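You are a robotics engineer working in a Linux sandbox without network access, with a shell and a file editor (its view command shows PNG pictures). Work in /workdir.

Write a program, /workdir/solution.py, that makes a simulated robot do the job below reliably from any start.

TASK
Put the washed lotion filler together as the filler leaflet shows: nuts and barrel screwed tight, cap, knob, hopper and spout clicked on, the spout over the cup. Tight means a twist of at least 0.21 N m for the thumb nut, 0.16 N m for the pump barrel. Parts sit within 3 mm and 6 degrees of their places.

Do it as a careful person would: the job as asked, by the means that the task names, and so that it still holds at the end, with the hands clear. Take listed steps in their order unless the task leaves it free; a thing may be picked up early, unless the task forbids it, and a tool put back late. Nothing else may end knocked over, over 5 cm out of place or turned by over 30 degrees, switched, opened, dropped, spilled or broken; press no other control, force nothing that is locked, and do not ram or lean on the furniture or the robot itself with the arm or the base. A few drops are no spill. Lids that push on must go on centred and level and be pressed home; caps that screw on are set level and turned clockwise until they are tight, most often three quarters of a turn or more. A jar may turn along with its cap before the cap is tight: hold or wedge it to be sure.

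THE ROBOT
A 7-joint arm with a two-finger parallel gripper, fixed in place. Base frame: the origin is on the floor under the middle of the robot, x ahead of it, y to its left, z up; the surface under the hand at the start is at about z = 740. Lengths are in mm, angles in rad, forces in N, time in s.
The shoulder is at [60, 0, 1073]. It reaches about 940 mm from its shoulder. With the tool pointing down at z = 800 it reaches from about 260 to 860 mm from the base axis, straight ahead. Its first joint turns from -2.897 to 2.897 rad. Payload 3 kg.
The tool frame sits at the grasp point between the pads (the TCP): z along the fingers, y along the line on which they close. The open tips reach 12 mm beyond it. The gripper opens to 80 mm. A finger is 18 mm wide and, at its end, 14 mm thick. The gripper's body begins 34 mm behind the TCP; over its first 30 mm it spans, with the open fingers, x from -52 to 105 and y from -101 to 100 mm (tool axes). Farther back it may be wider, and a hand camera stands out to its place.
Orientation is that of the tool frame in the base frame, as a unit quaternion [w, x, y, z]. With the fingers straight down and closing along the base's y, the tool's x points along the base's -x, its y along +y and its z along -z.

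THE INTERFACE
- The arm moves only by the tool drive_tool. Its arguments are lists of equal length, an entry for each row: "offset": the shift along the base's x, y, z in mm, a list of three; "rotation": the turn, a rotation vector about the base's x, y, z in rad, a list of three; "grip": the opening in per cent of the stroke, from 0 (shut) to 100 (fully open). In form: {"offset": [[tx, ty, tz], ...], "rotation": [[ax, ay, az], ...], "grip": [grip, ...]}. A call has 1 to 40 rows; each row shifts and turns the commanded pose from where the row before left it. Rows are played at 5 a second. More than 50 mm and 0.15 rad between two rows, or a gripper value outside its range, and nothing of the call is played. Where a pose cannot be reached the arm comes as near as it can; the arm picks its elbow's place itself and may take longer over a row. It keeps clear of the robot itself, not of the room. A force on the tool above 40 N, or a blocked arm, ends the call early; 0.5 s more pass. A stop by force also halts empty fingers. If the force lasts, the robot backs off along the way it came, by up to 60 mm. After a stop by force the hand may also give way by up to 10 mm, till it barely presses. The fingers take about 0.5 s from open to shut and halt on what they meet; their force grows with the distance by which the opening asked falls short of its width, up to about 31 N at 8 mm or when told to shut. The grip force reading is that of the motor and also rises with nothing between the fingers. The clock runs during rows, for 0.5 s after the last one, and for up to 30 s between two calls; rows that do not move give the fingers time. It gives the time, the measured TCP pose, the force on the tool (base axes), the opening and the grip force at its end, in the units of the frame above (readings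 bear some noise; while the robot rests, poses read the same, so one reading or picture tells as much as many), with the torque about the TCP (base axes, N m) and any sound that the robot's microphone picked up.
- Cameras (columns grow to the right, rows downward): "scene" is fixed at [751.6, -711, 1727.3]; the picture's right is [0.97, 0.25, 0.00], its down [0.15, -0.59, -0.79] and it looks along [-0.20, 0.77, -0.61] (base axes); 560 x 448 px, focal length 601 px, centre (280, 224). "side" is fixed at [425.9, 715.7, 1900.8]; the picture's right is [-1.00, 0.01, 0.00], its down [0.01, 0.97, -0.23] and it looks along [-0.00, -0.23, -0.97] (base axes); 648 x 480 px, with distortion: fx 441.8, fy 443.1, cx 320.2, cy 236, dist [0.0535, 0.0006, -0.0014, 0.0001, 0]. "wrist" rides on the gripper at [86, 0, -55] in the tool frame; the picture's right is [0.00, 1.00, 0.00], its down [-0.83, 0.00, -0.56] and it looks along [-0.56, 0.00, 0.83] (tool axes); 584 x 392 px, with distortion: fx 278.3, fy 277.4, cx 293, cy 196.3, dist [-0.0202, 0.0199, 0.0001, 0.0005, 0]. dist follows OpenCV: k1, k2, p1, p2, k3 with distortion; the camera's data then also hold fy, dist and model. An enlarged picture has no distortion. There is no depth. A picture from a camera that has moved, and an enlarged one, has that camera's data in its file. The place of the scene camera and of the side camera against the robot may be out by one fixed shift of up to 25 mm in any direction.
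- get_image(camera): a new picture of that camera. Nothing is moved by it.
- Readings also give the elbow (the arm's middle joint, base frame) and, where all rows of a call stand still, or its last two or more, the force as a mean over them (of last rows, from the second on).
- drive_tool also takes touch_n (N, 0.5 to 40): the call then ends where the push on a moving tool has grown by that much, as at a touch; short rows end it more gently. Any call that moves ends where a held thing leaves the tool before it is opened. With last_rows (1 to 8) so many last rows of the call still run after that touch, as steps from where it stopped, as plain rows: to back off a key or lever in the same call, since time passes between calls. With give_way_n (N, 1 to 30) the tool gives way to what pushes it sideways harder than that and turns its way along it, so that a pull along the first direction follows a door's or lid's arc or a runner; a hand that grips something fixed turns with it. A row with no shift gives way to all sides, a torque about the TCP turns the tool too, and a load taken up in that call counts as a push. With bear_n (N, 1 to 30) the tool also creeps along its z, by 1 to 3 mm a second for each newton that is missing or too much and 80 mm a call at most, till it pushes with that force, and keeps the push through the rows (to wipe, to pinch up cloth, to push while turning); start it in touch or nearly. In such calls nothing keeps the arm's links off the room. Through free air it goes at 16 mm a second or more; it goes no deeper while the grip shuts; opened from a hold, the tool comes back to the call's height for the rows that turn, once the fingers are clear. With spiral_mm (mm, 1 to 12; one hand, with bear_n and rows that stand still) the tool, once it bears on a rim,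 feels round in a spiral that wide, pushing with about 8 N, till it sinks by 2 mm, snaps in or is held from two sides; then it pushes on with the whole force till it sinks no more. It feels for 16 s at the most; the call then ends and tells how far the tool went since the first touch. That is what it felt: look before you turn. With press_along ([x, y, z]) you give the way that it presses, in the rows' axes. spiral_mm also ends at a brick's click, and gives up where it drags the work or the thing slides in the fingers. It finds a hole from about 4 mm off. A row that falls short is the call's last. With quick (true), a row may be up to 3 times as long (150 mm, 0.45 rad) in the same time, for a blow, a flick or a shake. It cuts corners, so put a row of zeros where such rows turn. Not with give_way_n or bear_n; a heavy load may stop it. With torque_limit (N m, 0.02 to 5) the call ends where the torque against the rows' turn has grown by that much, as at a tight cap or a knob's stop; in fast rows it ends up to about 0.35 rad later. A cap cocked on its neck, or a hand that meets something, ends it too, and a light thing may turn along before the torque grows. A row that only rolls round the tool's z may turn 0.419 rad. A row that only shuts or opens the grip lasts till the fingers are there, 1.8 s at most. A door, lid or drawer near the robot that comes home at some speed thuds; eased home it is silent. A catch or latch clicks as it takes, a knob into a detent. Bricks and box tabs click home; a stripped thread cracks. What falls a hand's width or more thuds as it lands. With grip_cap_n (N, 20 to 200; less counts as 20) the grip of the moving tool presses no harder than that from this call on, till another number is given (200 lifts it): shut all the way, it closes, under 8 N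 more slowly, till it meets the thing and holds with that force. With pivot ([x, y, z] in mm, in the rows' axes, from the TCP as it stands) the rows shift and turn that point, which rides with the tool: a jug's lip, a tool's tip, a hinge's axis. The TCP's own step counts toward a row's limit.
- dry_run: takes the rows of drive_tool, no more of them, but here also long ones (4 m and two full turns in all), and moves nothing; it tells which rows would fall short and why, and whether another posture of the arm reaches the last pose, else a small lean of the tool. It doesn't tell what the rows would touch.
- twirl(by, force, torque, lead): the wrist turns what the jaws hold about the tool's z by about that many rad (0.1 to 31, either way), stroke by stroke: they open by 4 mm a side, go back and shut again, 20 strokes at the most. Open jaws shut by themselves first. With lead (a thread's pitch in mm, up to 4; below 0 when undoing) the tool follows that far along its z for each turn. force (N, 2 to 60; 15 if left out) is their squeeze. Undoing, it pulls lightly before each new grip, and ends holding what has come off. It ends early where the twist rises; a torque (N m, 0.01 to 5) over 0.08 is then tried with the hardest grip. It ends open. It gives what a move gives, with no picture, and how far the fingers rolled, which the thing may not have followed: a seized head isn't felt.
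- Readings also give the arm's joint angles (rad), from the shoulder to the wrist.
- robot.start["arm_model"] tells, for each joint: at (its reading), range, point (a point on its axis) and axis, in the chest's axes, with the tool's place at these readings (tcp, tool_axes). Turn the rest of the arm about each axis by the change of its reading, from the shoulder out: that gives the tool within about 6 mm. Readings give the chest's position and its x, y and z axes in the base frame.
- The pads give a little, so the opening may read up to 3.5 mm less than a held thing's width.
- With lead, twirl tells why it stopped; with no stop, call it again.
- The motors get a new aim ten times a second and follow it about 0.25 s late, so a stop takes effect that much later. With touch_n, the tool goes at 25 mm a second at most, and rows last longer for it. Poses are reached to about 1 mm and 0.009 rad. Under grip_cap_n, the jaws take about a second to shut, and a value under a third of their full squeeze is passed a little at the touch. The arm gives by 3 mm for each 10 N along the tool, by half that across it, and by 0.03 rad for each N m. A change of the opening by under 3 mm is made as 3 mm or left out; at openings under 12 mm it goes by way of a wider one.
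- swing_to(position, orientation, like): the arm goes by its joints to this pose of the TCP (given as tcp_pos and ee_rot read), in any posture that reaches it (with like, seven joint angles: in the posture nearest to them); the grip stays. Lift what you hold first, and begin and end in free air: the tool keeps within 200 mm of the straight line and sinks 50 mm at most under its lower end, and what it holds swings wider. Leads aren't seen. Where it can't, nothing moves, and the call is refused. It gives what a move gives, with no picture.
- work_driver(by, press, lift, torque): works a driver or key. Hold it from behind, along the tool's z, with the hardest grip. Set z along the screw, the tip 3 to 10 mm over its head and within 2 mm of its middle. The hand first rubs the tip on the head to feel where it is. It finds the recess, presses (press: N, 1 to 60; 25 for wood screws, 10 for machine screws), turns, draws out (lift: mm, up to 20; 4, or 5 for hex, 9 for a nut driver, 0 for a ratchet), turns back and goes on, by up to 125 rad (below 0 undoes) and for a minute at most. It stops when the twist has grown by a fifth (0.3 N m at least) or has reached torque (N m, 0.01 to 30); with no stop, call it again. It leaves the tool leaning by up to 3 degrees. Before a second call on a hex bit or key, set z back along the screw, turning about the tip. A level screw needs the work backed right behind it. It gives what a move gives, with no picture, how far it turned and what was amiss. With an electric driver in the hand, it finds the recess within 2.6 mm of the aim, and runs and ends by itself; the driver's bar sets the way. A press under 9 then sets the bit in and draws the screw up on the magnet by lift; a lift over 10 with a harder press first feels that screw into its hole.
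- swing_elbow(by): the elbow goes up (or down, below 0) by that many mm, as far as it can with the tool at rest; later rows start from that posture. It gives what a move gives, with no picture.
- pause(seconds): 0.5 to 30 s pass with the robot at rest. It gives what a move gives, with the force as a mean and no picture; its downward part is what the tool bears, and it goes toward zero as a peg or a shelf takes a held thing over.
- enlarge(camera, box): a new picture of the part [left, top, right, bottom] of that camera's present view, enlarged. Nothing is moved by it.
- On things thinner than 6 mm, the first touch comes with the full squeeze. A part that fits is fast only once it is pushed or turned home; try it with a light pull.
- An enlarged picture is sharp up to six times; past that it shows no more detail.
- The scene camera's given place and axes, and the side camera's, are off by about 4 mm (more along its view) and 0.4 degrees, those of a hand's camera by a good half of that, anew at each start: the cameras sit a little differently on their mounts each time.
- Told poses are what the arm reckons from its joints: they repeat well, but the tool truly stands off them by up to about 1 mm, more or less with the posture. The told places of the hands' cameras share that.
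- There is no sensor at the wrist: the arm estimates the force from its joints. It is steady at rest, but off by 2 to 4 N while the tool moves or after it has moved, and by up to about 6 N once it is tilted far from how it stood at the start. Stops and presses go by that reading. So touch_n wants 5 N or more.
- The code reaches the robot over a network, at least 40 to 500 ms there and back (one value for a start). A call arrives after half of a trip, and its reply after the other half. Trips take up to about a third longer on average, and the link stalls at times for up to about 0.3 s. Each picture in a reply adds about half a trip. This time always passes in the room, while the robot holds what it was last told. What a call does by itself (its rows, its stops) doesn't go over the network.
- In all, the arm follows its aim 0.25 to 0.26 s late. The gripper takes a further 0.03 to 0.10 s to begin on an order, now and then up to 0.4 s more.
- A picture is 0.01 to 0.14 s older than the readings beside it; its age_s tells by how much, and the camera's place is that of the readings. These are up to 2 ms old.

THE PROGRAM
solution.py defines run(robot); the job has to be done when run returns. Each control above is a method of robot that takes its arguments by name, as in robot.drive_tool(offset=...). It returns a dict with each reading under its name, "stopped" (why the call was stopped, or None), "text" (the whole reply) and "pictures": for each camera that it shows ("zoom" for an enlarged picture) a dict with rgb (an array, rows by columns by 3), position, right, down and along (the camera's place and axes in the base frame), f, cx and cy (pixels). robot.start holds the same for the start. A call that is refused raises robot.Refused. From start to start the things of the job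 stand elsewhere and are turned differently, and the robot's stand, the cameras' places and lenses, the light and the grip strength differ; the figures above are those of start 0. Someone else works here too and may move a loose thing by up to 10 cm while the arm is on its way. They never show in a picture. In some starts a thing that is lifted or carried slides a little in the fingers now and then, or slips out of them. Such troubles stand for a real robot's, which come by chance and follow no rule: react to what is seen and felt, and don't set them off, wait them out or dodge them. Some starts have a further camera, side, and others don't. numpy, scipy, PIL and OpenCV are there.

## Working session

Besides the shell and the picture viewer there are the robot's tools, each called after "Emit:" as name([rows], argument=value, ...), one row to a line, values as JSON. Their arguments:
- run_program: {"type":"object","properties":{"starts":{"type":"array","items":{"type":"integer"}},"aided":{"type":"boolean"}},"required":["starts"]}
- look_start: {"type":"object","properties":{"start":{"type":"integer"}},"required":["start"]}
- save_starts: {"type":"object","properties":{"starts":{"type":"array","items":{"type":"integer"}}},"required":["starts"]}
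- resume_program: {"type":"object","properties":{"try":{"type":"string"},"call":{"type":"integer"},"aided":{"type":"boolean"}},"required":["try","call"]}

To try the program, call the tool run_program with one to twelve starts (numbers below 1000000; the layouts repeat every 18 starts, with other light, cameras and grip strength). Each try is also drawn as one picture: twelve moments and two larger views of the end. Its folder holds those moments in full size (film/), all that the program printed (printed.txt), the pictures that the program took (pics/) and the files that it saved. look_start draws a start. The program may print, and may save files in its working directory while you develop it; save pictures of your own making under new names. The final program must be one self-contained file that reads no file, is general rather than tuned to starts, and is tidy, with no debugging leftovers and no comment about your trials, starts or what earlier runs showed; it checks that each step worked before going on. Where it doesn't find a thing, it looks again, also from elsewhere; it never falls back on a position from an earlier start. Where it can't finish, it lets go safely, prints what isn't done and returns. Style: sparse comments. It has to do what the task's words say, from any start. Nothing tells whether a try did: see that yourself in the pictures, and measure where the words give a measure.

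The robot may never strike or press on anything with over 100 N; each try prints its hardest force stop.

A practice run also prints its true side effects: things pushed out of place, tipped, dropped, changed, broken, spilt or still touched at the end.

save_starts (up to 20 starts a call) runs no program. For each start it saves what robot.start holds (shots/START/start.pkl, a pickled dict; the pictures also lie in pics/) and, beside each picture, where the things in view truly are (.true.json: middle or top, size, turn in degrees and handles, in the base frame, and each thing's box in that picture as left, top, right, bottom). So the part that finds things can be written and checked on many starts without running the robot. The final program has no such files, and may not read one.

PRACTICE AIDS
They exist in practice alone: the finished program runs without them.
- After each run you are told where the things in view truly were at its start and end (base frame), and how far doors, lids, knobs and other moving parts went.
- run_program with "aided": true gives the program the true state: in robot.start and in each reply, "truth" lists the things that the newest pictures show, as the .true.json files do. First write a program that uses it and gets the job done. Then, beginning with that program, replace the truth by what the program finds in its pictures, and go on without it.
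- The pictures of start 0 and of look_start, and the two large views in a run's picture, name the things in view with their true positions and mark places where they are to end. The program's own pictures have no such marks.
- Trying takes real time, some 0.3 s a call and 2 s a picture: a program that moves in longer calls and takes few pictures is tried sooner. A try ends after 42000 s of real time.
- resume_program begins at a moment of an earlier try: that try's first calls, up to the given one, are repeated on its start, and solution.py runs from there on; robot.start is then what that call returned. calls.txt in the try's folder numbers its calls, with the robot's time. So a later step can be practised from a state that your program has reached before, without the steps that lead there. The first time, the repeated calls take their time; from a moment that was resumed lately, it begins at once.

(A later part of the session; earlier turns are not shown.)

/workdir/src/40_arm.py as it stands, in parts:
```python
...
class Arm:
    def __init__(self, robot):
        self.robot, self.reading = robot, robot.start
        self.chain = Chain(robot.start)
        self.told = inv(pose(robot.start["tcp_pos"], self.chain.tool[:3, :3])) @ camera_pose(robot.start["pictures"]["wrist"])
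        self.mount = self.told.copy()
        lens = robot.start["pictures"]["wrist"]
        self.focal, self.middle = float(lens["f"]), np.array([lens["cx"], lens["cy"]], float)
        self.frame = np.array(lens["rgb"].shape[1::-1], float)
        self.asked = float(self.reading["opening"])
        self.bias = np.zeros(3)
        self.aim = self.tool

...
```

```bash
cd /workdir && for f in build.py harness.py c2.py dv.py lib1.py lib2.py layouts.py p.sh; do echo "#### $f"; cat dev/$f; done; cat mont.py
```

```text
#### build.py
"""python3 dev/build.py [final | devfile [run_folder step]]"""
import sys,glob,pickle,base64,zlib,os
os.chdir('/workdir')
src=[open(f).read() for f in sorted(glob.glob('src/*.py'))]
text='\n\n'.join(s.rstrip('\n')+'\n' for s in src)
if sys.argv[1]!='final':
    state=None
    if len(sys.argv)>3:
        marks=pickle.load(open(f'runs/{sys.argv[2]}/marks.pkl','rb'))
        state=marks[sys.argv[3]]
        if len(sys.argv)>4: state['call']=int(sys.argv[4])
        print('resume try',sys.argv[2],'call',state['call'])
    text+='\n\nSTATE=%r\n'%(base64.b64encode(zlib.compress(pickle.dumps(state))) if state else None)
    text+=open('dev/harness.py').read()+'\n'+open(f'dev/{sys.argv[1]}.py').read()
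open('solution.py','w').write(text)
compile(text,'solution.py','exec'); print(len(text.splitlines()),'lines')
#### harness.py

import pickle,base64,zlib,sys,time,json
np.set_printoptions(precision=2,suppress=True,linewidth=200)
STATE=pickle.loads(zlib.decompress(base64.b64decode(STATE))) if STATE else None
NAMES={'filler base':'base','valve block':'block','check valve':'valve','port cover':'cover','thumb nut':'nut','pump barrel':'barrel','barrel cap':'cap','dose collar':'collar','plunger knob':'knob','drip cup':'cup','hopper lid':'lid'}
class Tap:
    def __init__(self,robot):
        self.r=robot; self.n=STATE['call'] if STATE else 0; self.Refused=robot.Refused; self.start=dict(robot.start); self.clock=0; self.truth=robot.start.get('truth')
        if STATE:
            for k,v in STATE['start'].items(): self.start[k]=v
    def __getattr__(self,name):
        def f(**k):
            self.n+=1
            out=getattr(self.r,name)(**k)
            self.clock=out.get('clock',self.clock)
            if out.get('truth'): self.truth=out['truth']
            if out.get('stopped') or name not in('drive_tool','enlarge','get_image','dry_run') or 'heard' in out or name!='enlarge' and set(out)-set(SKIP)-PLAIN or 'bear_n' in k:
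                log('   >',name,{a:b for a,b in k.items() if a not in('offset','rotation','grip')},'|',' '.join(l for l in out['text'].split('\n') if l.split(':')[0] not in SKIP)[:420])
            return out
        return f
SKIP=('clock','tcp_pos','ee_rot','joint angles','elbow','chest position','chest axes','grasp_force','truth',"joints allow a turn about the tool's z of")
PLAIN={'stopped','text','ft_force','mean force','ft_torque','opening','pictures'}
LAG=False; TAP=None; MARKS={}; FITS=[]
def log(*a): print(f'[{TAP.n} {TAP.clock:.0f}s]',*a)
def show(T):
    return f'{T[:3,3]} z{T[:3,2]*100} yaw{np.degrees(bearing(T[:3,0])):.1f}'
def record(tag,name,T,views):
    FITS.append((tag,name,T.copy(),[(v.call,v.tool,v.mount.copy(),v.opening) for v in views]))
def mark(w,step):
    s=TAP.start; lens=s['pictures']['wrist']
    keep={k:s[k] for k in('arm_model','chest position','chest axes','tcp_pos')}
    keep['pictures']={'wrist':{**lens,'rgb':np.zeros(lens['rgb'].shape,np.uint8)}}
    plain=lambda o:{k:v for k,v in vars(o).items() if k not in('arm','scene','chain','robot','reading','views')}
    MARKS[step]=pickle.loads(pickle.dumps(dict(call=TAP.n,step=step,start=keep,worker=plain(w),scene=plain(w.scene),arm=plain(w.arm))))
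    log('== mark',step); dump()
def dump():
    pickle.dump(MARKS,open('marks.pkl','wb')); pickle.dump(FITS,open('fits.pkl','wb'))
def restore(w,robot):
    for k in('worker','scene','arm'): vars(w if k=='worker' else getattr(w,k)).update(STATE[k])
    w.arm.reading=robot.start
    if 'tcp_pos' not in robot.start: w.arm.rows([],rest=1)
def tell(*names):
    for t in TAP.truth or []:
        n=NAMES.get(t['name'],t['name'])
        if n in names: log('   truth',n,t['centre'],t['foot_top_z'],'yaw',t['yaw'],'tilt',t['tilt'],{k:v for k,v in t.items() if k not in('name','centre','size','yaw','tilt','foot_top_z','box')} or '')
def seed(w):
    count={}
    for t in TAP.start['truth']:
        n=NAMES.get(t['name'],t['name']); count[n]=count.get(n,0)+1
        T=pose(t['centre'],rot(EZ*np.radians(t['yaw']))); T[2,3]=t['foot_top_z'][0]
        if t['tilt']>45: continue
        if n=='spout': T[:3,3]+=33.5*T[:3,1]
        w.scene.places[n+(f' {count[n]}' if n in('valve','nut') else '')]=T
    w.scene.places['hopper']=w.scene.places['piston']@pose([-94,100,0])
def keep_view(view,picture):
    view.call=TAP.n
    pickle.dump(dict(f=picture['f'],cx=picture['cx'],cy=picture['cy'],png=cv2.imencode('.png',view.rgb)[1],tool=view.tool,mount=view.mount.copy(),opening=view.opening),open(f'v{TAP.n:04d}.pkl','wb'))
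def reseed(w,name):
    c=[t for t in TAP.truth if NAMES.get(t['name'],t['name'])==kind_of(name)]
    t=min(c,key=lambda t:np.linalg.norm(np.array(t['centre'])-w.scene.places[name][:3,3]))
    T=pose(t['centre'],rot(EZ*np.radians(t['yaw']))); T[2,3]=t['foot_top_z'][0]; w.scene.places[name]=T; log('RESEED',name,T[:3,3])
#### c2.py
def run(robot):
    global TAP
    TAP=Tap(robot); w=Worker(TAP); arm=w.arm; tags={}
    truth={}
    def note():
        for t in TAP.truth or []: truth[(t['name'],tuple(t['centre']))]=t
    def shot(tag,**k): v=arm.picture(**k); tags.setdefault(tag,[]).append(v.call); note()
    def glide(goal):
        ch=arm.chain; a=ch.angles(arm.aim,arm.joints); b=ch.angles(goal,ch.solve(goal[None])[0][0]); p,q=arm.aim[:3,3],goal[:3,3]
        ra,rb=np.linalg.norm(p[:2]),np.linalg.norm(q[:2]); path=[]
        for t in np.linspace(0,1,12)[1:]:
            path.append(pose(heading(bearing(p)+t*(bearing(q)-bearing(p)))*(ra+t*(rb-ra))+EZ*(p[2]+t*(q[2]-p[2])),Rotation.from_euler('ZYX',a+t*(b-a)).as_matrix()@FLIP))
        arm.follow(path,rest=2)
    note()
    arm.follow([shifted(arm.tool,EZ*(1100-arm.tool[2,3]))])
    for az in np.radians(np.linspace(-45,100,12)):
        glide(pose(heading(az)*660+EZ*1100,fingers_down(az+np.pi/2,-0.6))); shot('survey',box=[102,68,482,323])
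    T=lambda n:[t for t in truth.values() if t['name']==n]
    def over(tag,P,half,z,yaw,lean):
        R=fingers_down(yaw,lean); look=R@arm.mount[:3,2]; off=R@arm.mount[:3,3]
        cam=P-look*(z+off[2]-P[2])/-look[2]; G=pose(cam-off,R)
        if arm.tool[2,3]<z-5: arm.follow([shifted(arm.aim,EZ*(z-arm.tool[2,3]))])
        glide(shifted(G,EZ*max(0,arm.aim[2,3]-z))); arm.follow([G],rest=2)
        shot(tag,points=P+half*np.vstack([np.eye(3),-np.eye(3)])*[1,1,0.2])
    B=np.array(T('filler base')[0]['centre'])*[1,1,0]+EZ*750
    for dy in (1.6,0,-1.6):
        over('base',B,150,930,bearing(B)+dy,0); shot('pads',box=[120,200,466,392])
    arm.grip(30); arm.rows([],rest=2); shot('pads',box=[200,240,386,365])
    pi=T('piston')[0]; H=apply(pose(pi['centre'],rot(EZ*np.radians(pi['yaw']))),[-94,100,-50])
    for tag,P in (('spout',T('spout')[0]['centre']),('barrel',T('pump barrel')[0]['centre']),('hopper',H)):
        P=np.array(P,float); over(tag,P,85,960,bearing(P)+1.57,-0.45)
    pickle.dump(dict(tags=tags,truth=list(truth.values()),start={k:v for k,v in TAP.start.items()},told=arm.told),open('data.pkl','wb'))
#### dv.py
import sys,glob,pickle,json,os
sys.path.insert(0,'/workdir')
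from mont import mont
for f in sorted(glob.glob('/workdir/src/*.py')): exec(compile(open(f).read(),f,'exec'))
np.set_printoptions(precision=2,suppress=True,linewidth=200)
def campose(p): return pose(p['position'],Rotation.from_matrix(np.array([p['right'],p['down'],p['along']]).T).as_matrix())
def load(run):
    d=pickle.load(open(f'/workdir/runs/{run}/data.pkl','rb')); s=d['start']
    told=inv(pose(s['tcp_pos'],Rotation.from_matrix(np.array(s['arm_model']['tool_axes']).T).as_matrix()))@campose(s['pictures']['wrist'])
    mount=told.copy(); V=[]
    for l in d['log']:
        v=View(l['pic'],campose(l['pic'])@inv(told),mount,l['opening']); v.tag=l['tag']; v.q=l['q']; V.append(v)
    return d,V,mount
def tpose(t):
    T=pose(t['centre'],rot(EZ*np.radians(t['yaw']))); T[2,3]=t['foot_top_z'][0]; return T
def draw(view,items,k=1.0,others=(),crop=True,fingers=True):
    im=cv2.resize(view.rgb,None,fx=k,fy=k,interpolation=cv2.INTER_CUBIC); P=[]
    for shape,T in items:
        t=Trace(view,shape,T,others,fingers)
        for p in (t.pixels+0.5)*k-0.5: cv2.circle(im,(int(p[0]*16),int(p[1]*16)),14,(255,0,255),-1,cv2.LINE_AA,4); P.append(p)
    if crop and P:
        P=np.array(P); lo=np.maximum(P.min(0)-25,0).astype(int); hi=(P.max(0)+25).astype(int); im=im[lo[1]:hi[1],lo[0]:hi[0]]
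    return np.ascontiguousarray(im)
def getview(run,call,tool=None,mount=None,opening=None):
    p=pickle.load(open(f'/workdir/runs/{run}/v{call:04d}.pkl','rb')); p['rgb']=cv2.imdecode(p['png'],1)
    v=View(p,p['tool'],p['mount'] if mount is None else mount,p['opening']); v.call=call; return v
def log(*a): pass
def record(*a): pass
def show(T): return f'{T[:3,3]} z{T[:3,2]*100} yaw{np.degrees(bearing(T[:3,0])):.1f}'
def fits(run): return pickle.load(open(f'/workdir/runs/{run}/fits.pkl','rb'))
def sheet(run,calls,out='/tmp/f.png',cols=3,k=1.0):
    F=fits(run); ims=[];lab=[]
    for c in calls:
        its=[f for f in F if any(v[0]==c for v in f[3])]
        if not its: print('no fit at',c); continue
        v=getview(run,*[v for v in its[-1][3] if v[0]==c][0]); last={f[1]:f[2] for f in its}
        ims.append(draw(v,[(shape_of(n),T) for n,T in last.items()],k,crop=False)); lab.append(f'{c} '+' '.join(last))
    mont(ims,out,cols,1.0,lab)
def load2(run):
    d=pickle.load(open(f'/workdir/runs/{run}/data.pkl','rb')); mount=d['told'].copy()
    return d,{k:[getview(run,c,mount=mount) for c in v] for k,v in d['tags'].items()},mount
#### lib1.py
def pick(w,name,leans=(0,),extra=12,height=None):
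    arm,sc=w.arm,w.scene; kind=kind_of(name); width,h=HOLDS[kind]; h=height or h
    spins=(0,np.pi) if kind in STRIPS else SPINS
    H=[pose(EZ*h,fingers_down(s,l)) for l in leans for s in spins]
    op=min(80,width+extra)
    m=w.rate([sc.places[name]@x for x in H],op,(name,),backs=(35,75),watch=sc.cloud([name])[::7]); x=H[int(np.argmax(m))]; log('merit',m.max())
    arm.asked=op
    w.travel(backed(sc.places[name]@x,75),(name,))
    v=[w.picture(name)]; sl=(5,5,0.3,0,0,0.05 if kind in STRIPS else 0)
    if w.refit(name,v,sl,(5,3,1.5,.8,.5)).score<0.5:
        arm.picture(box=[0,0,584,392]); reseed(w,name); return pick(w,name,leans,extra,height)
    arm.follow([backed(sc.places[name]@x,32)]); v.append(w.picture(name)); w.refit(name,v,sl)
    arm.trim(backed(sc.places[name]@x,28),arm.tool[:3,2],sc.places[name][:3,0] if kind in STRIPS else EZ)
    d=w.lower(28,10,arm.tool[:3,2]); log('lowered',d,arm.force)
    f0=arm.force
    arm.grip(0); arm.rows([],rest=3); log('opening',arm.opening,arm.reading['grasp_force'],arm.force,arm.reading['ft_torque'])
    T=sc.places.pop(name); w.held=name; G=inv(arm.tool)@T
    c=apply(inv(x),EZ*h); now=apply(G,EZ*h); w.grip=shifted(inv(x),[now[0],0,now[2]]); log('grasp off',now)
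    arm.rows([EZ*2,EZ*5,EZ*8,EZ*10,EZ*10],rest=4); log('lifted',arm.opening,arm.force,arm.reading['ft_torque'])
    w.weigh_up(w.picture(name)); tell(kind)
def put(w,seat,rise,target,spins=SPINS,touch=7,over=2,look=25,side=(0,0,0)):
    arm,sc=w.arm,w.scene; name=w.held
    S=[pose(R=rot(EZ*s)) for s in spins]
    tools=[seat()@s@inv(w.grip) for s in S]
    m=w.rate(tools,HOLDS[kind_of(name)][0]+8,(),rises=(rise/2,rise+look),watch=apply(seat(),[[0,0,rise]])); s=S[int(np.argmax(m))]; log('merit',m.max())
    goal=lambda up:shifted(seat()@s@inv(w.grip),EZ*up)
    w.travel(goal(rise+look)@pose(side))
    v=w.picture(target); w.refit(target,[v],(2,2,0.2,0,0,0.01 if target in STRIPS+('base',) else 0)); w.weigh_up(w.picture(name))
    arm.follow([goal(rise+look),goal(rise+12)],speed=100); arm.trim(goal(rise+4),idle=seat()[:3,0] if kind_of(name) in STRIPS else EZ)
    d=w.lower(rise+4+over,touch); arm.rows([],rest=3)
    log('lowered',d,'of',rise+4,'off',(arm.tool@w.grip)[:3,3]-seat()[:3,3],arm.force,arm.reading['ft_torque'])
    if d<rise+1 and over>0:
        arm.rows([],rest=3,bear_n=10,spiral_mm=3); arm.aim=arm.tool; log('spiral off',(arm.tool@w.grip)[:3,3]-seat()[:3,3])
        d=w.lower(max(1,(arm.tool@w.grip)[2,3]-seat()[2,3]+over),12); arm.rows([],rest=3); log('lowered more',d,'off',(arm.tool@w.grip)[:3,3]-seat()[:3,3],arm.force,arm.reading['ft_torque'])
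    return seat()@s
def drop(w,T=None,up=60,extra=10):
    arm,sc=w.arm,w.scene; name=w.held
    sc.places[name]=arm.tool@w.grip if T is None else T; w.held=None
    arm.grip(HOLDS[kind_of(name)][0]+extra); arm.follow([shifted(arm.tool,EZ*up)],speed=120)
    w.refit(name,[w.picture(name)],(1,1,3,0.01,0.01,0.01)); tell(kind_of(name))
#### lib2.py
def press(w,most=30,step=2.0,deep=8):
    arm=w.arm; arm.rows([],rest=2); f0=arm.force; z0=arm.tool[2,3]
    r=unit(arm.tool[:3,3]*[1,1,0]-[60,0,0]); f=np.zeros(3)
    for k in range(14):
        side=f*[1,1,0]/2.8*0.8
        arm.rows([-EZ*step+side-(0.3*step*r if f[2]>1.5 else 0)],rest=2); f=arm.force-f0
        log('  press z %.1f'%(arm.tool[2,3]-z0),f,arm.opening,arm.reading.get("heard") or '')
        if f[2]>most or z0-arm.tool[2,3]>deep: break
    unload(w)
def unload(w):
    arm=w.arm; d=arm.tool[:3,3]-arm.aim[:3,3]; arm.rows([d/2]*2,rest=2); log('unloaded',arm.force,arm.miss(arm.aim)[0])
def elbow(w):
    arm=w.arm
    if abs(arm.joints[2])>0.2:
        t=arm.tool; q=arm.joints; arm.call('swing_elbow',by=150); log('elbow',q,arm.joints,arm.miss(t)[0],arm.miss(arm.aim)[0])
def tips(w,point,lean,opening,touch,up=25):
    arm=w.arm
    C=[]
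    for l in {lean,-lean}:
        for s in SPINS:
            R=fingers_down(s,l); C.append(pose(point-R@[9*np.sign(l),0,10],R))
    m=w.rate([shifted(c,EZ*3) for c in C],opening,touch,rises=(up,)); c=C[int(np.argmax(m))]; log('merit',m.max(),c[:3,2])
    arm.asked=opening
    w.travel(shifted(c,EZ*up),touch); arm.follow([shifted(c,EZ*8)],speed=80); arm.trim(shifted(c,EZ*4)); d=w.lower(10,6,step=1.5); log('tips touch',arm.tool[2,3]-c[2,3])
def pull(w,name,height,lean,width,most=6):
    arm=w.arm; T=w.scene.places[name]
    C=[pose(apply(T,EZ*height),fingers_down(s,l)) for l in {lean,-lean} for s in SPINS]
    m=w.rate(C,width+10,(name,),rises=(40,)); c=C[int(np.argmax(m))]; log('merit',m.max())
    arm.asked=width+10; w.travel(shifted(c,EZ*40),(name,)); arm.follow([shifted(c,EZ*6)],speed=80); arm.trim(c); arm.grip(0); arm.rows([],rest=3)
    f0=arm.force; z0=arm.tool[2,3]
    for k in range(12):
        arm.rows([EZ*1.2],rest=2); f=arm.force-f0; log('  pull z %.1f'%(arm.tool[2,3]-z0),f,arm.opening)
        if -f[2]>most or arm.tool[2,3]-z0>3: break
    unload(w); arm.grip(width+10); arm.follow([shifted(arm.aim,EZ*50)],speed=80)
#### layouts.py
import json,glob
import numpy as np
def layouts():
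    L={}
    for s in range(18):
        th={}
        for f in glob.glob(f'/workdir/shots/{s}/pics/*.true.json'):
            for t in json.load(open(f))['things']:
                th[(t['name'],tuple(t['centre']))]=t
        L[s]=list(th.values())
    return L
if __name__=='__main__':
    L=layouts()
    short={'filler base':'base','valve block':'blk','port cover':'cov','gasket':'gas','piston':'pis','pump barrel':'bar','spout':'spo'}
    for s in L:
        print(s,len(L[s]),' '.join(f"{short[t['name']]}({t['centre'][0]:.0f},{t['centre'][1]:.0f} y{t['yaw']:.0f}"+(f" t{t['tilt']}" if t['tilt'] else '')+')' for n in short for t in L[s] if t['name']==n))
#### p.sh
#!/bin/bash
# print a run's log compactly: p.sh run [from-pattern]
sed 's/the force on the tool changed by as much.*/TOUCH/; s/ft_force/F/; s/ft_torque/M/' /workdir/runs/$1/printed.txt | cut -c1-${W:-260} | sed -n "/${2:-.}/,\$p"
import sys
from PIL import Image, ImageDraw
def mont(files,out,cols=3,scale=1.0,labels=None):
    ims=[Image.open(f).convert('RGB') if isinstance(f,str) else Image.fromarray(f) for f in files]
    ims=[i.resize((int(i.width*scale),int(i.height*scale)),Image.LANCZOS) for i in ims]
    w=max(i.width for i in ims);h=max(i.height for i in ims)
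    rows=(len(ims)+cols-1)//cols
    M=Image.new('RGB',(w*cols,h*rows))
    d=ImageDraw.Draw(M)
    for k,i in enumerate(ims):
        M.paste(i,((k%cols)*w,(k//cols)*h))
        d.text(((k%cols)*w+3,(k//cols)*h+3),labels[k] if labels else (files[k][-30:] if isinstance(files[k],str) else str(k)),fill=(255,255,0))
    M.save(out)
if __name__=='__main__':
    mont(sys.argv[4:],sys.argv[1],int(sys.argv[2]),float(sys.argv[3]))
```

```bash
cd /workdir && for f in x1.py x4.py handfit.py; do echo "#### $f"; cat dev/$f; done; head -40 dev/dims.py
```

```text
#### x1.py
def pick(w,name,leans=(0,),extra=12,height=None):
    arm,sc=w.arm,w.scene; kind=kind_of(name); width,h=HOLDS[kind]; h=height or h
    spins=(0,np.pi) if kind in STRIPS else SPINS
    H=[pose(EZ*h,fingers_down(s,l)) for l in leans for s in spins]
    op=min(80,width+extra)
    m=w.rate([sc.places[name]@x for x in H],op,(name,),backs=(35,75),watch=sc.cloud([name])[::7]); x=H[int(np.argmax(m))]; log('merit',m.max())
    arm.asked=op
    w.travel(backed(sc.places[name]@x,75),(name,))
    v=[w.picture(name)]; sl=(5,5,0.3,0,0,0.05 if kind in STRIPS else 0)
    if w.refit(name,v,sl,(5,3,1.5,.8,.5)).score<0.5:
        arm.picture(box=[0,0,584,392]); reseed(w,name); return pick(w,name,leans,extra,height)
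    arm.follow([backed(sc.places[name]@x,32)]); v.append(w.picture(name)); w.refit(name,v,sl)
    arm.trim(backed(sc.places[name]@x,28),arm.tool[:3,2],sc.places[name][:3,0] if kind in STRIPS else EZ)
    d=w.lower(28,10,arm.tool[:3,2]); log('lowered',d,arm.force)
    f0=arm.force
    arm.grip(0); arm.rows([],rest=3); log('opening',arm.opening,arm.reading['grasp_force'],arm.force,arm.reading['ft_torque'])
    T=sc.places.pop(name); w.held=name; G=inv(arm.tool)@T
    c=apply(inv(x),EZ*h); now=apply(G,EZ*h); w.grip=shifted(inv(x),[now[0],0,now[2]]); log('grasp off',now)
    arm.rows([EZ*2,EZ*5,EZ*8,EZ*10,EZ*10],rest=4); log('lifted',arm.opening,arm.force,arm.reading['ft_torque'])
    w.weigh_up(w.picture(name)); tell(kind)
def put(w,seat,rise,target,spins=SPINS,touch=7,over=2,look=25,side=(0,0,0)):
    arm,sc=w.arm,w.scene; name=w.held
    S=[pose(R=rot(EZ*s)) for s in spins]
    tools=[seat()@s@inv(w.grip) for s in S]
    m=w.rate(tools,HOLDS[kind_of(name)][0]+8,(),rises=(rise/2,rise+look),watch=apply(seat(),[[0,0,rise]])); s=S[int(np.argmax(m))]; log('merit',m.max())
    goal=lambda up:shifted(seat()@s@inv(w.grip),EZ*up)
    w.travel(goal(rise+look)@pose(side))
    v=w.picture(target); w.refit(target,[v],(2,2,0.2,0,0,0.01 if target in STRIPS+('base',) else 0)); w.weigh_up(w.picture(name))
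    arm.follow([goal(rise+look),goal(rise+12)],speed=100); arm.trim(goal(rise+4),idle=seat()[:3,0] if kind_of(name) in STRIPS else EZ)
    d=w.lower(rise+4+over,touch); arm.rows([],rest=3)
    log('lowered',d,'of',rise+4,'off',(arm.tool@w.grip)[:3,3]-seat()[:3,3],arm.force,arm.reading['ft_torque'])
    if d<rise+1 and over>0:
        arm.rows([],rest=3,bear_n=10,spiral_mm=3); arm.aim=arm.tool; log('spiral off',(arm.tool@w.grip)[:3,3]-seat()[:3,3])
        d=w.lower(max(1,(arm.tool@w.grip)[2,3]-seat()[2,3]+over),12); arm.rows([],rest=3); log('lowered more',d,'off',(arm.tool@w.grip)[:3,3]-seat()[:3,3],arm.force,arm.reading['ft_torque'])
    return seat()@s
def drop(w,T=None,up=60,extra=10):
    arm,sc=w.arm,w.scene; name=w.held
    sc.places[name]=arm.tool@w.grip if T is None else T; w.held=None
    arm.grip(HOLDS[kind_of(name)][0]+extra); arm.follow([shifted(arm.tool,EZ*up)],speed=120)
    w.refit(name,[w.picture(name)],(1,1,3,0.01,0.01,0.01)); tell(kind_of(name))
def run(robot):
    global TAP
    global LAG; LAG=True
    TAP=Tap(robot); w=Worker(TAP); P=w.scene.places
    if STATE: restore(w,robot); P=w.scene.places
    else:
        seed(w); w.scene.fence_off()
        m=pickle.loads(MOUNT); w.arm.mount[:]=m
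    def on(name,x,y,z): return lambda:P[name]@pose([x,y,z])
    def block():
        B=P['base']
        w.travel(pose(B[:3,3]-heading(bearing(B[:3,3]))*20+EZ*150,fingers_down(bearing(B[:3,3])))); v=[w.picture('base')]
        w.refit('base',v,(5,5,0,0,0,.05))
        pick(w,'block',(0,-.2),8); drop(w,put(w,on('base',0,ROW_Y,PLATE),65,'base',(0,np.pi),side=(0,45,0)))
    def valve(k):
        pick(w,f'valve {k}'); drop(w,put(w,on('block',PORT_X*(2*k-3),0,12),16,'block'),40)
    def gasket():
        pick(w,'gasket',(0,-.2),8); drop(w,put(w,on('block',0,0,28),37,'block',(0,np.pi),side=(0,45,0)))
    def cover():
        pick(w,'cover',(0,-.2),8); drop(w,put(w,on('gasket',0,0,4.1),33,'gasket',(0,),side=(0,45,0)))
    def nut():
        pick(w,'nut 1'); put(w,on('cover',STUD_X,0,10.4),22,'cover',over=-10)
    steps=dict(block=block,valve1=lambda:valve(1),valve2=lambda:valve(2),gasket=gasket,cover=cover,nut=nut)
    names=list(steps)
    try:
        for n in names[names.index(STATE['step']) if STATE else 0:]:
            mark(w,n); steps[n]()
        mark(w,'end')
    finally: dump()
MOUNT=b'\x80\x04\x95\xa5\x00\x00\x00\x00\x00\x00\x00]\x94(]\x94(G?@\x17M\x16\'O\x96G\xbf\xeao\x95\x04\x98J\x01G\xbf\xe2\x08!\xf3\r\x95\x93G@U\x9a\x12U\xa1\x96\xb3e]\x94(G?\xef\xff\xff\x9fo\x10\x81G?+\xbc\xb9\x16\xa3\xaa\x01G?Bc\xc1\x9aj\'\xc9G\xc0\x03E\xf4<Z9Ce]\x94(G\xbf6\x91\xbf\x94\'\xeb\x13G\xbf\xe2\x08"P\x97\xd0\xffG?\xeao\x94\xec\x9c\x0b\x02G\xc0Lf !+\x02fe]\x94(G\x00\x00\x00\x00\x00\x00\x00\x00G\x00\x00\x00\x00\x00\x00\x00\x00G\x00\x00\x00\x00\x00\x00\x00\x00G?\xf0\x00\x00\x00\x00\x00\x00ee.'
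#### x4.py
def pick(w,name,leans=(0,),extra=12,height=None):
    arm,sc=w.arm,w.scene; kind=kind_of(name); width,h=HOLDS[kind]; h=height or h
    spins=(0,np.pi) if kind in STRIPS else SPINS
    H=[pose(EZ*h,fingers_down(s,l)) for l in leans for s in spins]
    op=min(80,width+extra)
    m=w.rate([sc.places[name]@x for x in H],op,(name,),backs=(35,75),watch=sc.cloud([name])[::7]); x=H[int(np.argmax(m))]; log('merit',m.max())
    arm.asked=op
    w.travel(backed(sc.places[name]@x,75),(name,))
    v=[w.picture(name)]; sl=(5,5,0.3,0,0,0.05 if kind in STRIPS else 0)
    if w.refit(name,v,sl,(5,3,1.5,.8,.5)).score<0.5:
        arm.picture(box=[0,0,584,392]); reseed(w,name); return pick(w,name,leans,extra,height)
    arm.follow([backed(sc.places[name]@x,32)]); v.append(w.picture(name)); w.refit(name,v,sl)
    arm.trim(backed(sc.places[name]@x,28),arm.tool[:3,2],sc.places[name][:3,0] if kind in STRIPS else EZ)
    d=w.lower(28,10,arm.tool[:3,2]); log('lowered',d,arm.force)
    f0=arm.force
    arm.grip(0); arm.rows([],rest=3); log('opening',arm.opening,arm.reading['grasp_force'],arm.force,arm.reading['ft_torque'])
    T=sc.places.pop(name); w.held=name; G=inv(arm.tool)@T
    c=apply(inv(x),EZ*h); now=apply(G,EZ*h); w.grip=shifted(inv(x),[now[0],0,now[2]]); log('grasp off',now)
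    arm.rows([EZ*2,EZ*5,EZ*8,EZ*10,EZ*10],rest=4); log('lifted',arm.opening,arm.force,arm.reading['ft_torque'])
    w.weigh_up(w.picture(name)); tell(kind)
def put(w,seat,rise,target,spins=SPINS,touch=7,over=2,look=25,side=(0,0,0)):
    arm,sc=w.arm,w.scene; name=w.held
    S=[pose(R=rot(EZ*s)) for s in spins]
    tools=[seat()@s@inv(w.grip) for s in S]
    m=w.rate(tools,HOLDS[kind_of(name)][0]+8,(),rises=(rise/2,rise+look),watch=apply(seat(),[[0,0,rise]])); s=S[int(np.argmax(m))]; log('merit',m.max())
    goal=lambda up:shifted(seat()@s@inv(w.grip),EZ*up)
    w.travel(goal(rise+look)@pose(side))
    v=w.picture(target); w.refit(target,[v],(2,2,0.2,0,0,0.01 if target in STRIPS+('base',) else 0)); w.weigh_up(w.picture(name))
    arm.follow([goal(rise+look),goal(rise+12)],speed=100); arm.trim(goal(rise+4),idle=seat()[:3,0] if kind_of(name) in STRIPS else EZ)
    d=w.lower(rise+4+over,touch); arm.rows([],rest=3)
    log('lowered',d,'of',rise+4,'off',(arm.tool@w.grip)[:3,3]-seat()[:3,3],arm.force,arm.reading['ft_torque'])
    if d<rise+1 and over>0:
        arm.rows([],rest=3,bear_n=10,spiral_mm=3); arm.aim=arm.tool; log('spiral off',(arm.tool@w.grip)[:3,3]-seat()[:3,3])
        d=w.lower(max(1,(arm.tool@w.grip)[2,3]-seat()[2,3]+over),12); arm.rows([],rest=3); log('lowered more',d,'off',(arm.tool@w.grip)[:3,3]-seat()[:3,3],arm.force,arm.reading['ft_torque'])
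    return seat()@s
def drop(w,T=None,up=60,extra=10):
    arm,sc=w.arm,w.scene; name=w.held
    sc.places[name]=arm.tool@w.grip if T is None else T; w.held=None
    arm.grip(HOLDS[kind_of(name)][0]+extra); arm.follow([shifted(arm.tool,EZ*up)],speed=120)
    w.refit(name,[w.picture(name)],(1,1,3,0.01,0.01,0.01)); tell(kind_of(name))
def press(w,most=30,step=2.0,deep=8):
    arm=w.arm; arm.rows([],rest=2); f0=arm.force; z0=arm.tool[2,3]
    r=unit(arm.tool[:3,3]*[1,1,0]-[60,0,0]); f=np.zeros(3)
    for k in range(14):
        side=f*[1,1,0]/2.8*0.8
        arm.rows([-EZ*step+side-(0.3*step*r if f[2]>1.5 else 0)],rest=2); f=arm.force-f0
        log('  press z %.1f'%(arm.tool[2,3]-z0),f,arm.opening,arm.reading.get("heard") or '')
        if f[2]>most or z0-arm.tool[2,3]>deep: break
    unload(w)
def unload(w):
    arm=w.arm; d=arm.tool[:3,3]-arm.aim[:3,3]; arm.rows([d/2]*2,rest=2); log('unloaded',arm.force,arm.miss(arm.aim)[0])
def elbow(w):
    arm=w.arm
    if abs(arm.joints[2])>0.2:
        t=arm.tool; q=arm.joints; arm.call('swing_elbow',by=150); log('elbow',q,arm.joints,arm.miss(t)[0],arm.miss(arm.aim)[0])
def tips(w,point,lean,opening,touch,up=25):
    arm=w.arm
    C=[]
    for l in {lean,-lean}:
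        for s in SPINS:
            R=fingers_down(s,l); C.append(pose(point-R@[9*np.sign(l),0,10],R))
    m=w.rate([shifted(c,EZ*3) for c in C],opening,touch,rises=(up,)); c=C[int(np.argmax(m))]; log('merit',m.max(),c[:3,2])
    arm.asked=opening
    w.travel(shifted(c,EZ*up),touch); arm.follow([shifted(c,EZ*8)],speed=80); arm.trim(shifted(c,EZ*4)); d=w.lower(10,6,step=1.5); log('tips touch',arm.tool[2,3]-c[2,3])
def pull(w,name,height,lean,width,most=6):
    arm=w.arm; T=w.scene.places[name]
    C=[pose(apply(T,EZ*height),fingers_down(s,l)) for l in {lean,-lean} for s in SPINS]
    m=w.rate(C,width+10,(name,),rises=(40,)); c=C[int(np.argmax(m))]; log('merit',m.max())
    arm.asked=width+10; w.travel(shifted(c,EZ*40),(name,)); arm.follow([shifted(c,EZ*6)],speed=80); arm.trim(c); arm.grip(0); arm.rows([],rest=3)
    f0=arm.force; z0=arm.tool[2,3]
    for k in range(12):
        arm.rows([EZ*1.2],rest=2); f=arm.force-f0; log('  pull z %.1f'%(arm.tool[2,3]-z0),f,arm.opening)
        if -f[2]>most or arm.tool[2,3]-z0>3: break
    unload(w); arm.grip(width+10); arm.follow([shifted(arm.aim,EZ*50)],speed=80)
def run(robot):
    global TAP
    TAP=Tap(robot); w=Worker(TAP); restore(w,robot); P=w.scene.places; arm=w.arm
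    def on(name,x,y,z): return lambda:P[name]@pose([x,y,z])
    try:
        P['cap'][2,3]=876
        pick(w,'collar',height=18,extra=12); put(w,on('cap',0,0,18),47,'piston',over=2,look=15); unload(w); drop(w,None,60,10)
        mark(w,'knob')
        pick(w,'knob'); put(w,on('piston',0,0,135-20),21,'piston',over=-1,look=15); w.lower(3,6,step=1); log('at',(arm.tool@w.grip)[2,3]); press(w,step=1.2,most=22); log('at',(arm.tool@w.grip)[2,3]); drop(w,None,60,10)
        mark(w,'cup')
        pick(w,'cup'); put(w,on('base',*RING,11),8,'base',over=2,look=25); unload(w); drop(w,None,60,10)
        mark(w,'hopper')
        pick(w,'hopper'); put(w,on('cover',-PORT_X,0,10.4),13,'cover',over=-1,look=15); w.lower(3,6,step=1); log('at',(arm.tool@w.grip)[2,3]); press(w,step=1.2,most=22); log('at',(arm.tool@w.grip)[2,3]); drop(w,None,60,10)
        mark(w,'lid')
        pick(w,'lid'); put(w,on('hopper',0,0,103),8,'hopper',over=-1,look=15); w.lower(3,6,step=1); log('at',(arm.tool@w.grip)[2,3]); press(w,step=1.2,most=15); log('at',(arm.tool@w.grip)[2,3]); drop(w,None,60,10)
        mark(w,'spout')
    finally: dump()
#### handfit.py
import json,numpy as np,cv2,itertools,sys
sys.path.insert(0,'/workdir')
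from mont import mont
from scipy.spatial.transform import Rotation as Rot
def q2R(q): return Rot.from_quat([q[1],q[2],q[3],q[0]]).as_matrix()
P=[([600.7,-99.2,1001.0],[0.046,-0.141,0.944,-0.295],61),([599.1,-99.6,1000.0],[-0.294,-0.135,0.886,-0.332],63),([600.7,-100.2,1000.4],[0.174,0.769,-0.567,0.238],66),([600.7,-100.4,999.4],[0.24,0.568,0.768,-0.175],69)]
def box(c,h,ry=0):
    R=Rot.from_rotvec([0,ry,0]).as_matrix()
    return np.array([np.array(c)+R@(np.array(s)*h) for s in itertools.product((-1,1),repeat=3)])
B=[box([0,0,-49],[22,101,15]),box([0,0,-85],[31,103,21]),box([-42,0,-80],[10,17,25]),box([94.4,0,-67.4],[13,13,13],-0.595),box([0,47,0],[9,7,12]),box([0,-47,0],[9,7,12])]
ims=[]
for p,q,i in P:
    j=json.load(open(f'/workdir/runs/005_start0/pics/{i:03d}_zoom.json')); im=cv2.imread(f'/workdir/runs/005_start0/pics/{i:03d}_zoom.png')
    im=cv2.resize(im,None,fx=1.6,fy=1.6,interpolation=cv2.INTER_CUBIC)
    C=np.array([j['right'],j['down'],j['along']])
    for b in B:
        v=(b@q2R(q).T+p-j['position'])@C.T; u=(v[:,:2]/v[:,2:]*j['f']+[j['cx'],j['cy']])*1.6
        for a in range(8):
            for k in (1,2,4):
                if not a&k: cv2.line(im,tuple(int(x) for x in u[a]),tuple(int(x) for x in u[a|k]),(0,255,0),1)
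    ims.append(im[:,:,::-1].copy())
mont(ims,'/tmp/b.png',2)
exec(open('/workdir/dev/dv.py').read())
def P(*a): return np.array(a,float)
def b_base(d):
    s=Shape().box([-d['L'],-d['W'],0],[d['L'],d['W'],d['t']],weight=1)
    for x in (-1,1): s.lathe([(d['sr'],d['t'],0),(d['sr'],d['sh']-d['sc'],0.3),(d['sr2'],d['sh'],0.6)],(x*d['sx'],d['sy']))
    s.ring(P(d['rx'],d['ry'],d['rz']),d['ri']).ring(P(d['rx'],d['ry'],d['rz']),d['ro'])
    s.outline([(d['x0'],d['y0'],d['t']+d['lt']),(d['x1'],d['y0'],d['t']+d['lt']),(d['x1'],d['y1'],d['t']+d['lt']),(d['x0'],d['y1'],d['t']+d['lt'])])
    return s
def b_block(d):
    s=Shape().box([-d['L'],-d['W'],0],[d['L'],d['W'],d['t']],weight=1)
    for x,r in ((-d['sx'],'r1'),(d['sx'],'r1'),(-d['px'],'r2'),(d['px'],'r2'),(0,'r3')): s.ring(P(x,0,d['t']),d[r])
    return s
def b_gasket(d):
    s=Shape().box([-d['L'],-d['W'],0],[d['L'],d['W'],d['t']],weight=1)
    for x,r in ((-d['sx'],'r1'),(d['sx'],'r1'),(-d['px'],'r2'),(d['px'],'r2'),(0,'r3')): s.ring(P(x,0,d['t']),d[r])
    return s
def b_cover(d):
    s=Shape().box([-d['L'],-d['W'],0],[d['L'],d['W'],d['t']],weight=1)
    for x in (-1,1): s.ring(P(x*d['sx'],0,d['t']),d['r1'])
    for x,k in ((-d['px'],'g'),(0,'m'),(d['px'],'y')):
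        s.lathe([(d[k+'r'],d['t'],0.5),(d[k+'r'],d[k+'h']-d[k+'c'],0.3),(d[k+'t'],d[k+'h'],0.3),(d[k+'i'],d[k+'h'],1)],(x,0))
    return s
def b_valve(d): return Shape().lathe([(d['R'],0,.5),(d['R'],d['z1'],1),(d['r'],d['z2'],1),(d['r'],d['z3'],.5),(d['r2'],d['h'],.5)])
def b_nut(d): return Shape().lathe([(d['R'],0,.3),(d['R'],d['z1'],0),(d['r'],d['h'],1),(d['i'],d['h'],1)])
def b_knob(d): return Shape().lathe([(10,0,0),(10,d['z0'],0),(d['R'],d['z0'],1),(d['R'],d['z1'],1),(d['r'],d['h'],1)])
def b_collar(d): return Shape().lathe([(d['R'],0,1),(d['R'],d['h'],1),(d['i'],d['h'],1)])
def b_cup(d): return Shape().lathe([(d['R0'],0,1),(d['R'],d['h'],1),(d['i'],d['h'],1)])
def b_lid(d): return Shape().lathe([(25,0,0),(25,d['z0'],0),(d['R'],d['z0'],1),(d['R'],d['z1'],1),(d['r'],d['z2'],.5),(d['r'],d['z3'],.5),(d['r2'],d['h'],1)])
def b_cap(d): return Shape().lathe([(d['R'],0,1),(d['R'],d['z1'],.5),(d['r'],d['h'],.5),(d['i'],d['h'],1)])
def b_piston(d): return Shape().lathe([(d['R'],0,0),(d['R'],d['z1'],1),(d['r'],d['z1'],0.3),(d['r'],d['z3'],.5),(d['r2'],d['h'],1)])
def b_hopper(d): return Shape().lathe([(d['r'],0,1),(d['r'],d['z1'],1),(d['R'],d['z2'],0),(d['R'],d['h'],1),(d['i'],d['h'],1)])
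def b_barrel(d):
    s=Shape().lathe([(d['R'],0,.5),(d['R'],d['z1'],0),(d['r'],d['z1'],1),(d['r'],d['h']-d['c'],.5),(d['i'],d['h'],1)])
    for k in range(6): s.ring(P(0,0,d['g0']+k*d['gs']),d['r'],weight=0.0001)
    return s
def b_spout(d):
    s=Shape().lathe([(d['R'],0,1),(d['R'],d['z1'],1),(d['r2'],d['z2'],.3)])
    b=d['b']; H=d['H']; Y=d['Y']; a=np.linspace(0,np.pi/2,4)
    path=[(0,0,d['z2'])]+[(0,-b+b*np.cos(t),H-b+b*np.sin(t)) for t in a]+[(0,-Y+b-b*np.sin(t),H-b+b*np.cos(t)) for t in a]+[(0,-Y,d['e'])]
    for p,q in zip(path,path[1:]): s.cone(p,q,d['r'],d['r'])
```

```bash
cd /workdir && sed -i 's/self.asked = float(self.reading\["opening"\])/self.asked = min(float(self.reading["opening"]), 80.0)/' src/40_arm.py && grep -n "self.asked =" src/40_arm.py && python3 dev/build.py c2 && sed -n 40,93p dev/dims.py
```

```text
86:        self.asked = min(float(self.reading["opening"]), 80.0)
174:        self.asked = float(np.clip(width, 0, 80))
977 lines
    for p,q in zip(path,path[1:]): s.cone(p,q,d['r'],d['r'])
    s.ring(P(0,-Y,d['e']),d['r'])
    return s
M={'filler base':(b_base,dict(L=125,W=75,t=8,sr=4,sh=75,sc=2,sr2=2.8,sx=100,sy=40,rx=55,ry=-37,rz=12,ri=27.5,ro=30,x0=-100,x1=0,y0=-60,y1=-30,lt=0.2)),
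'valve block':(b_block,dict(L=115,W=25,t=28,sx=100,px=55,r1=4.8,r2=12,r3=7)),
'gasket':(b_gasket,dict(L=115,W=25,t=4,sx=100,px=55,r1=4.8,r2=8,r3=8)),
'port cover':(b_cover,dict(L=115,W=25,t=10,sx=100,px=55,r1=4.8,gr=12,gh=24,gc=1.5,gt=10.5,gi=4,mr=13.5,mh=24,mc=1.5,mt=12,mi=4,yr=8,yh=26,yc=1.5,yt=6.5,yi=4)),
'check valve':(b_valve,dict(R=11.3,z1=5,z2=7,r=6,z3=27.5,r2=4.8,h=29)),
'thumb nut':(b_nut,dict(R=14.7,z1=16,r=14,h=17,i=4.2)),
'plunger knob':(b_knob,dict(z0=11,R=16,z1=23.5,r=13,h=27)),
'dose collar':(b_collar,dict(R=12,h=16,i=6.2)),
'drip cup':(b_cup,dict(R0=26,R=26,h=22,i=24)),
'hopper lid':(b_lid,dict(z0=8,R=29.5,z1=11,z2=14,r=9,z3=28.5,r2=7.8,h=30)),
'barrel cap':(b_cap,dict(R=22.5,z1=17,r=21.7,h=18,i=5.6)),
'piston':(b_piston,dict(R=14,z1=18,r=4.7,z3=133,r2=3.3,h=135)),
'hopper':(b_hopper,dict(r=15.5,z1=18,z2=50,R=28,h=115,i=26.5)),
'pump barrel':(b_barrel,dict(R=18.7,z1=15,r=18,h=95,c=1,i=14.5,g0=25,gs=10)),
'spout':(b_spout,dict(R=12,z1=28,r2=4.5,z2=32,b=12,H=64,Y=77,e=38,r=4))}
def bundle(items,mount=None,ms=(0,)*6,ds=1.5,vs=(0.3,0.0006),reach=(3,2,1.2,0.8,0.5,0.35,0.3),fixed=()):
    """items: [name,T,views,poseslack]; shared dims by name; optional mount correction"""
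    names=sorted({i[0] for i in items}); keys=[(n,k) for n in names for k in M[n][1]]
    views=[v for i in items for v in i[2]]; tools=[v.tool.copy() for v in views]
    m0=None if mount is None else mount.copy()
    slack=np.r_[ms,[0 if k in fixed else ds for k in keys],np.concatenate([i[3] for i in items]),([vs[0]]*3+[vs[1]]*3)*len(views)]
    x=np.zeros(len(slack)); o1=6+len(keys); o2=o1+6*len(items); cache={}
    def state(x):
        if m0 is not None: mount[:]=nudge(m0,x[:6],m0[:3,3])
        sh={}
        for n in names:
            dd={k:M[n][1][k]+x[6+keys.index((n,k))] for k in M[n][1]}; key=(n,tuple(dd.values()))
            if key not in cache: cache[key]=M[n][0](dd)
            sh[n]=cache[key]
        for j,v in enumerate(views): v.tool=nudge(tools[j],x[o2+6*j:o2+6*j+6],tools[j][:3,3])
        return sh,[nudge(i[1],x[o1+6*j:o1+6*j+6],i[1][:3,3]) for j,i in enumerate(items)]
    for r in reach:
        sh,Ts=state(x); tr=[]
        for j,i in enumerate(items):
            for v in i[2]:
                t=Trace(v,sh[i[0]],Ts[j]); t.j=j; t.eye=apply(inv(Ts[j]),v.camera[:3,3]); t.search(max(1.3*r*t.scale,2.5)); t.c={}
                if len(t.points)>5: tr.append(t)
        def offs(x):
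            sh,Ts=state(x); out=[]
            for t in tr:
                s=sh[items[t.j][0]]
                if id(s) not in t.c: t.c[id(s)]=s.contour(t.eye)[t.index,:3]
                out.append(t.offsets(Ts[t.j],t.c[id(s)]))
            return out
        sl=slack.copy()
        if r>1.5: sl[o2:]=0; x[o2:]=0
        x=settle(tr,offs,sl,x,0.6*r)
    sh,Ts=state(x)
    res={n:{k:round(float(M[n][1][k]+x[6+keys.index((n,k))]),2) for k in M[n][1]} for n in names}
    return res,sh,Ts,x[:6],x[o2:].reshape(-1,6)
FLAT=[3,3,0.3,0,0,0.02]; ROUND=[3,3,0.3,0,0,0]
```

Emit:
run_program(starts=[31,35], aided=true)

```text
start 31: the program ran to its end; ended at 72 s after 50 calls; force stops 0; side effects: none; picture: runs/024_start31/film.png
truly, at the start (base frame, mm): filler base middle [402.0, 551.0, 777.0], turned 133.0 degrees; valve block middle [207.0, 776.0, 759.0], turned -44.0 degrees; check valve middle [-12.0, 680.0, 759.0], turned -124.0 degrees; check valve middle [22.0, 635.0, 759.0], turned -44.0 degrees; gasket middle [98.0, 664.0, 755.0], turned -44.0 degrees; port cover middle [107.0, 767.0, 765.0], turned -46.0 degrees; piston middle [573.0, 293.0, 812.0], turned -45.0 degrees; dose collar middle [548.0, 144.0, 753.0], turned 28.0 degrees; drip cup middle [431.0, 281.0, 756.0], turned -45.0 degrees; hopper lid middle [505.0, 355.0, 760.0], turned -45.0 degrees; thumb nut middle [71.0, 587.0, 753.0], turned -44.0 degrees; thumb nut middle [208.0, 553.0, 751.0], turned -102.0 degrees; pump barrel middle [593.0, 345.0, 764.0], turned 40.0 degrees; barrel cap middle [496.0, 216.0, 754.0], turned -45.0 degrees; plunger knob middle [696.0, 260.0, 758.0], turned 91.0 degrees; spout middle [659.0, 308.0, 754.0], turned -134.0 degrees
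truly, at the end (base frame, mm): filler base middle [402.0, 551.0, 777.0], turned 133.0 degrees; valve block middle [207.0, 776.0, 759.0], turned -44.0 degrees; check valve middle [-12.0, 680.0, 759.0], turned -124.0 degrees; check valve middle [22.0, 635.0, 759.0], turned -44.0 degrees; gasket middle [98.0, 664.0, 755.0], turned -44.0 degrees; port cover middle [107.0, 767.0, 765.0], turned -46.0 degrees; piston middle [573.0, 293.0, 812.0], turned -45.0 degrees; dose collar middle [548.0, 144.0, 753.0], turned 28.0 degrees; drip cup middle [431.0, 281.0, 756.0], turned -45.0 degrees; hopper lid middle [505.0, 355.0, 760.0], turned -45.0 degrees; thumb nut middle [71.0, 587.0, 753.0], turned -44.0 degrees; thumb nut middle [208.0, 553.0, 751.0], turned -102.0 degrees; pump barrel middle [593.0, 345.0, 764.0], turned 40.0 degrees; barrel cap middle [496.0, 216.0, 754.0], turned -45.0 degrees; plunger knob middle [696.0, 260.0, 758.0], turned 91.0 degrees; spout middle [659.0, 308.0, 754.0], turned -134.0 degrees

start 35: the program ran to its end; ended at 68 s after 50 calls; force stops 0; side effects: none; picture: runs/024_start35/film.png
truly, at the start (base frame, mm): filler base middle [306.0, 524.0, 777.0], turned -132.0 degrees; valve block middle [240.0, 812.0, 759.0], turned -57.0 degrees; check valve middle [-28.0, 768.0, 759.0], turned -23.0 degrees; check valve middle [28.0, 716.0, 759.0], turned -57.0 degrees; gasket middle [109.0, 728.0, 755.0], turned -57.0 degrees; port cover middle [174.0, 770.0, 766.0], turned -57.0 degrees; piston middle [538.0, 329.0, 812.0], turned -45.0 degrees; dose collar middle [564.0, 223.0, 753.0], turned -33.0 degrees; drip cup middle [395.0, 316.0, 756.0], turned -45.0 degrees; hopper lid middle [458.0, 371.0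, 760.0], turned 127.0 degrees; thumb nut middle [65.0, 659.0, 753.0], turned -57.0 degrees; thumb nut middle [67.0, 606.0, 753.0], turned 31.0 degrees; pump barrel middle [615.0, 372.0, 764.0], turned -143.0 degrees; barrel cap middle [473.0, 238.0, 754.0], turned 24.0 degrees; plunger knob middle [525.0, 186.0, 758.0], turned -45.0 degrees; spout middle [687.0, 283.0, 752.0], turned -144.0 degrees
truly, at the end (base frame, mm): filler base middle [306.0, 524.0, 777.0], turned -132.0 degrees; valve block middle [240.0, 812.0, 759.0], turned -57.0 degrees; check valve middle [-28.0, 768.0, 759.0], turned -23.0 degrees; check valve middle [28.0, 716.0, 759.0], turned -57.0 degrees; gasket middle [109.0, 728.0, 755.0], turned -57.0 degrees; port cover middle [174.0, 770.0, 766.0], turned -57.0 degrees; piston middle [538.0, 329.0, 812.0], turned -45.0 degrees; dose collar middle [564.0, 223.0, 753.0], turned -33.0 degrees; drip cup middle [395.0, 316.0, 756.0], turned -45.0 degrees; hopper lid middle [458.0, 371.0, 760.0], turned 127.0 degrees; thumb nut middle [65.0, 659.0, 753.0], turned -57.0 degrees; thumb nut middle [67.0, 606.0, 753.0], turned 31.0 degrees; pump barrel middle [615.0, 372.0, 764.0], turned -143.0 degrees; barrel cap middle [473.0, 238.0, 754.0], turned 24.0 degrees; plunger knob middle [525.0, 186.0, 758.0], turned -45.0 degrees; spout middle [687.0, 283.0, 752.0], turned -144.0 degrees
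```

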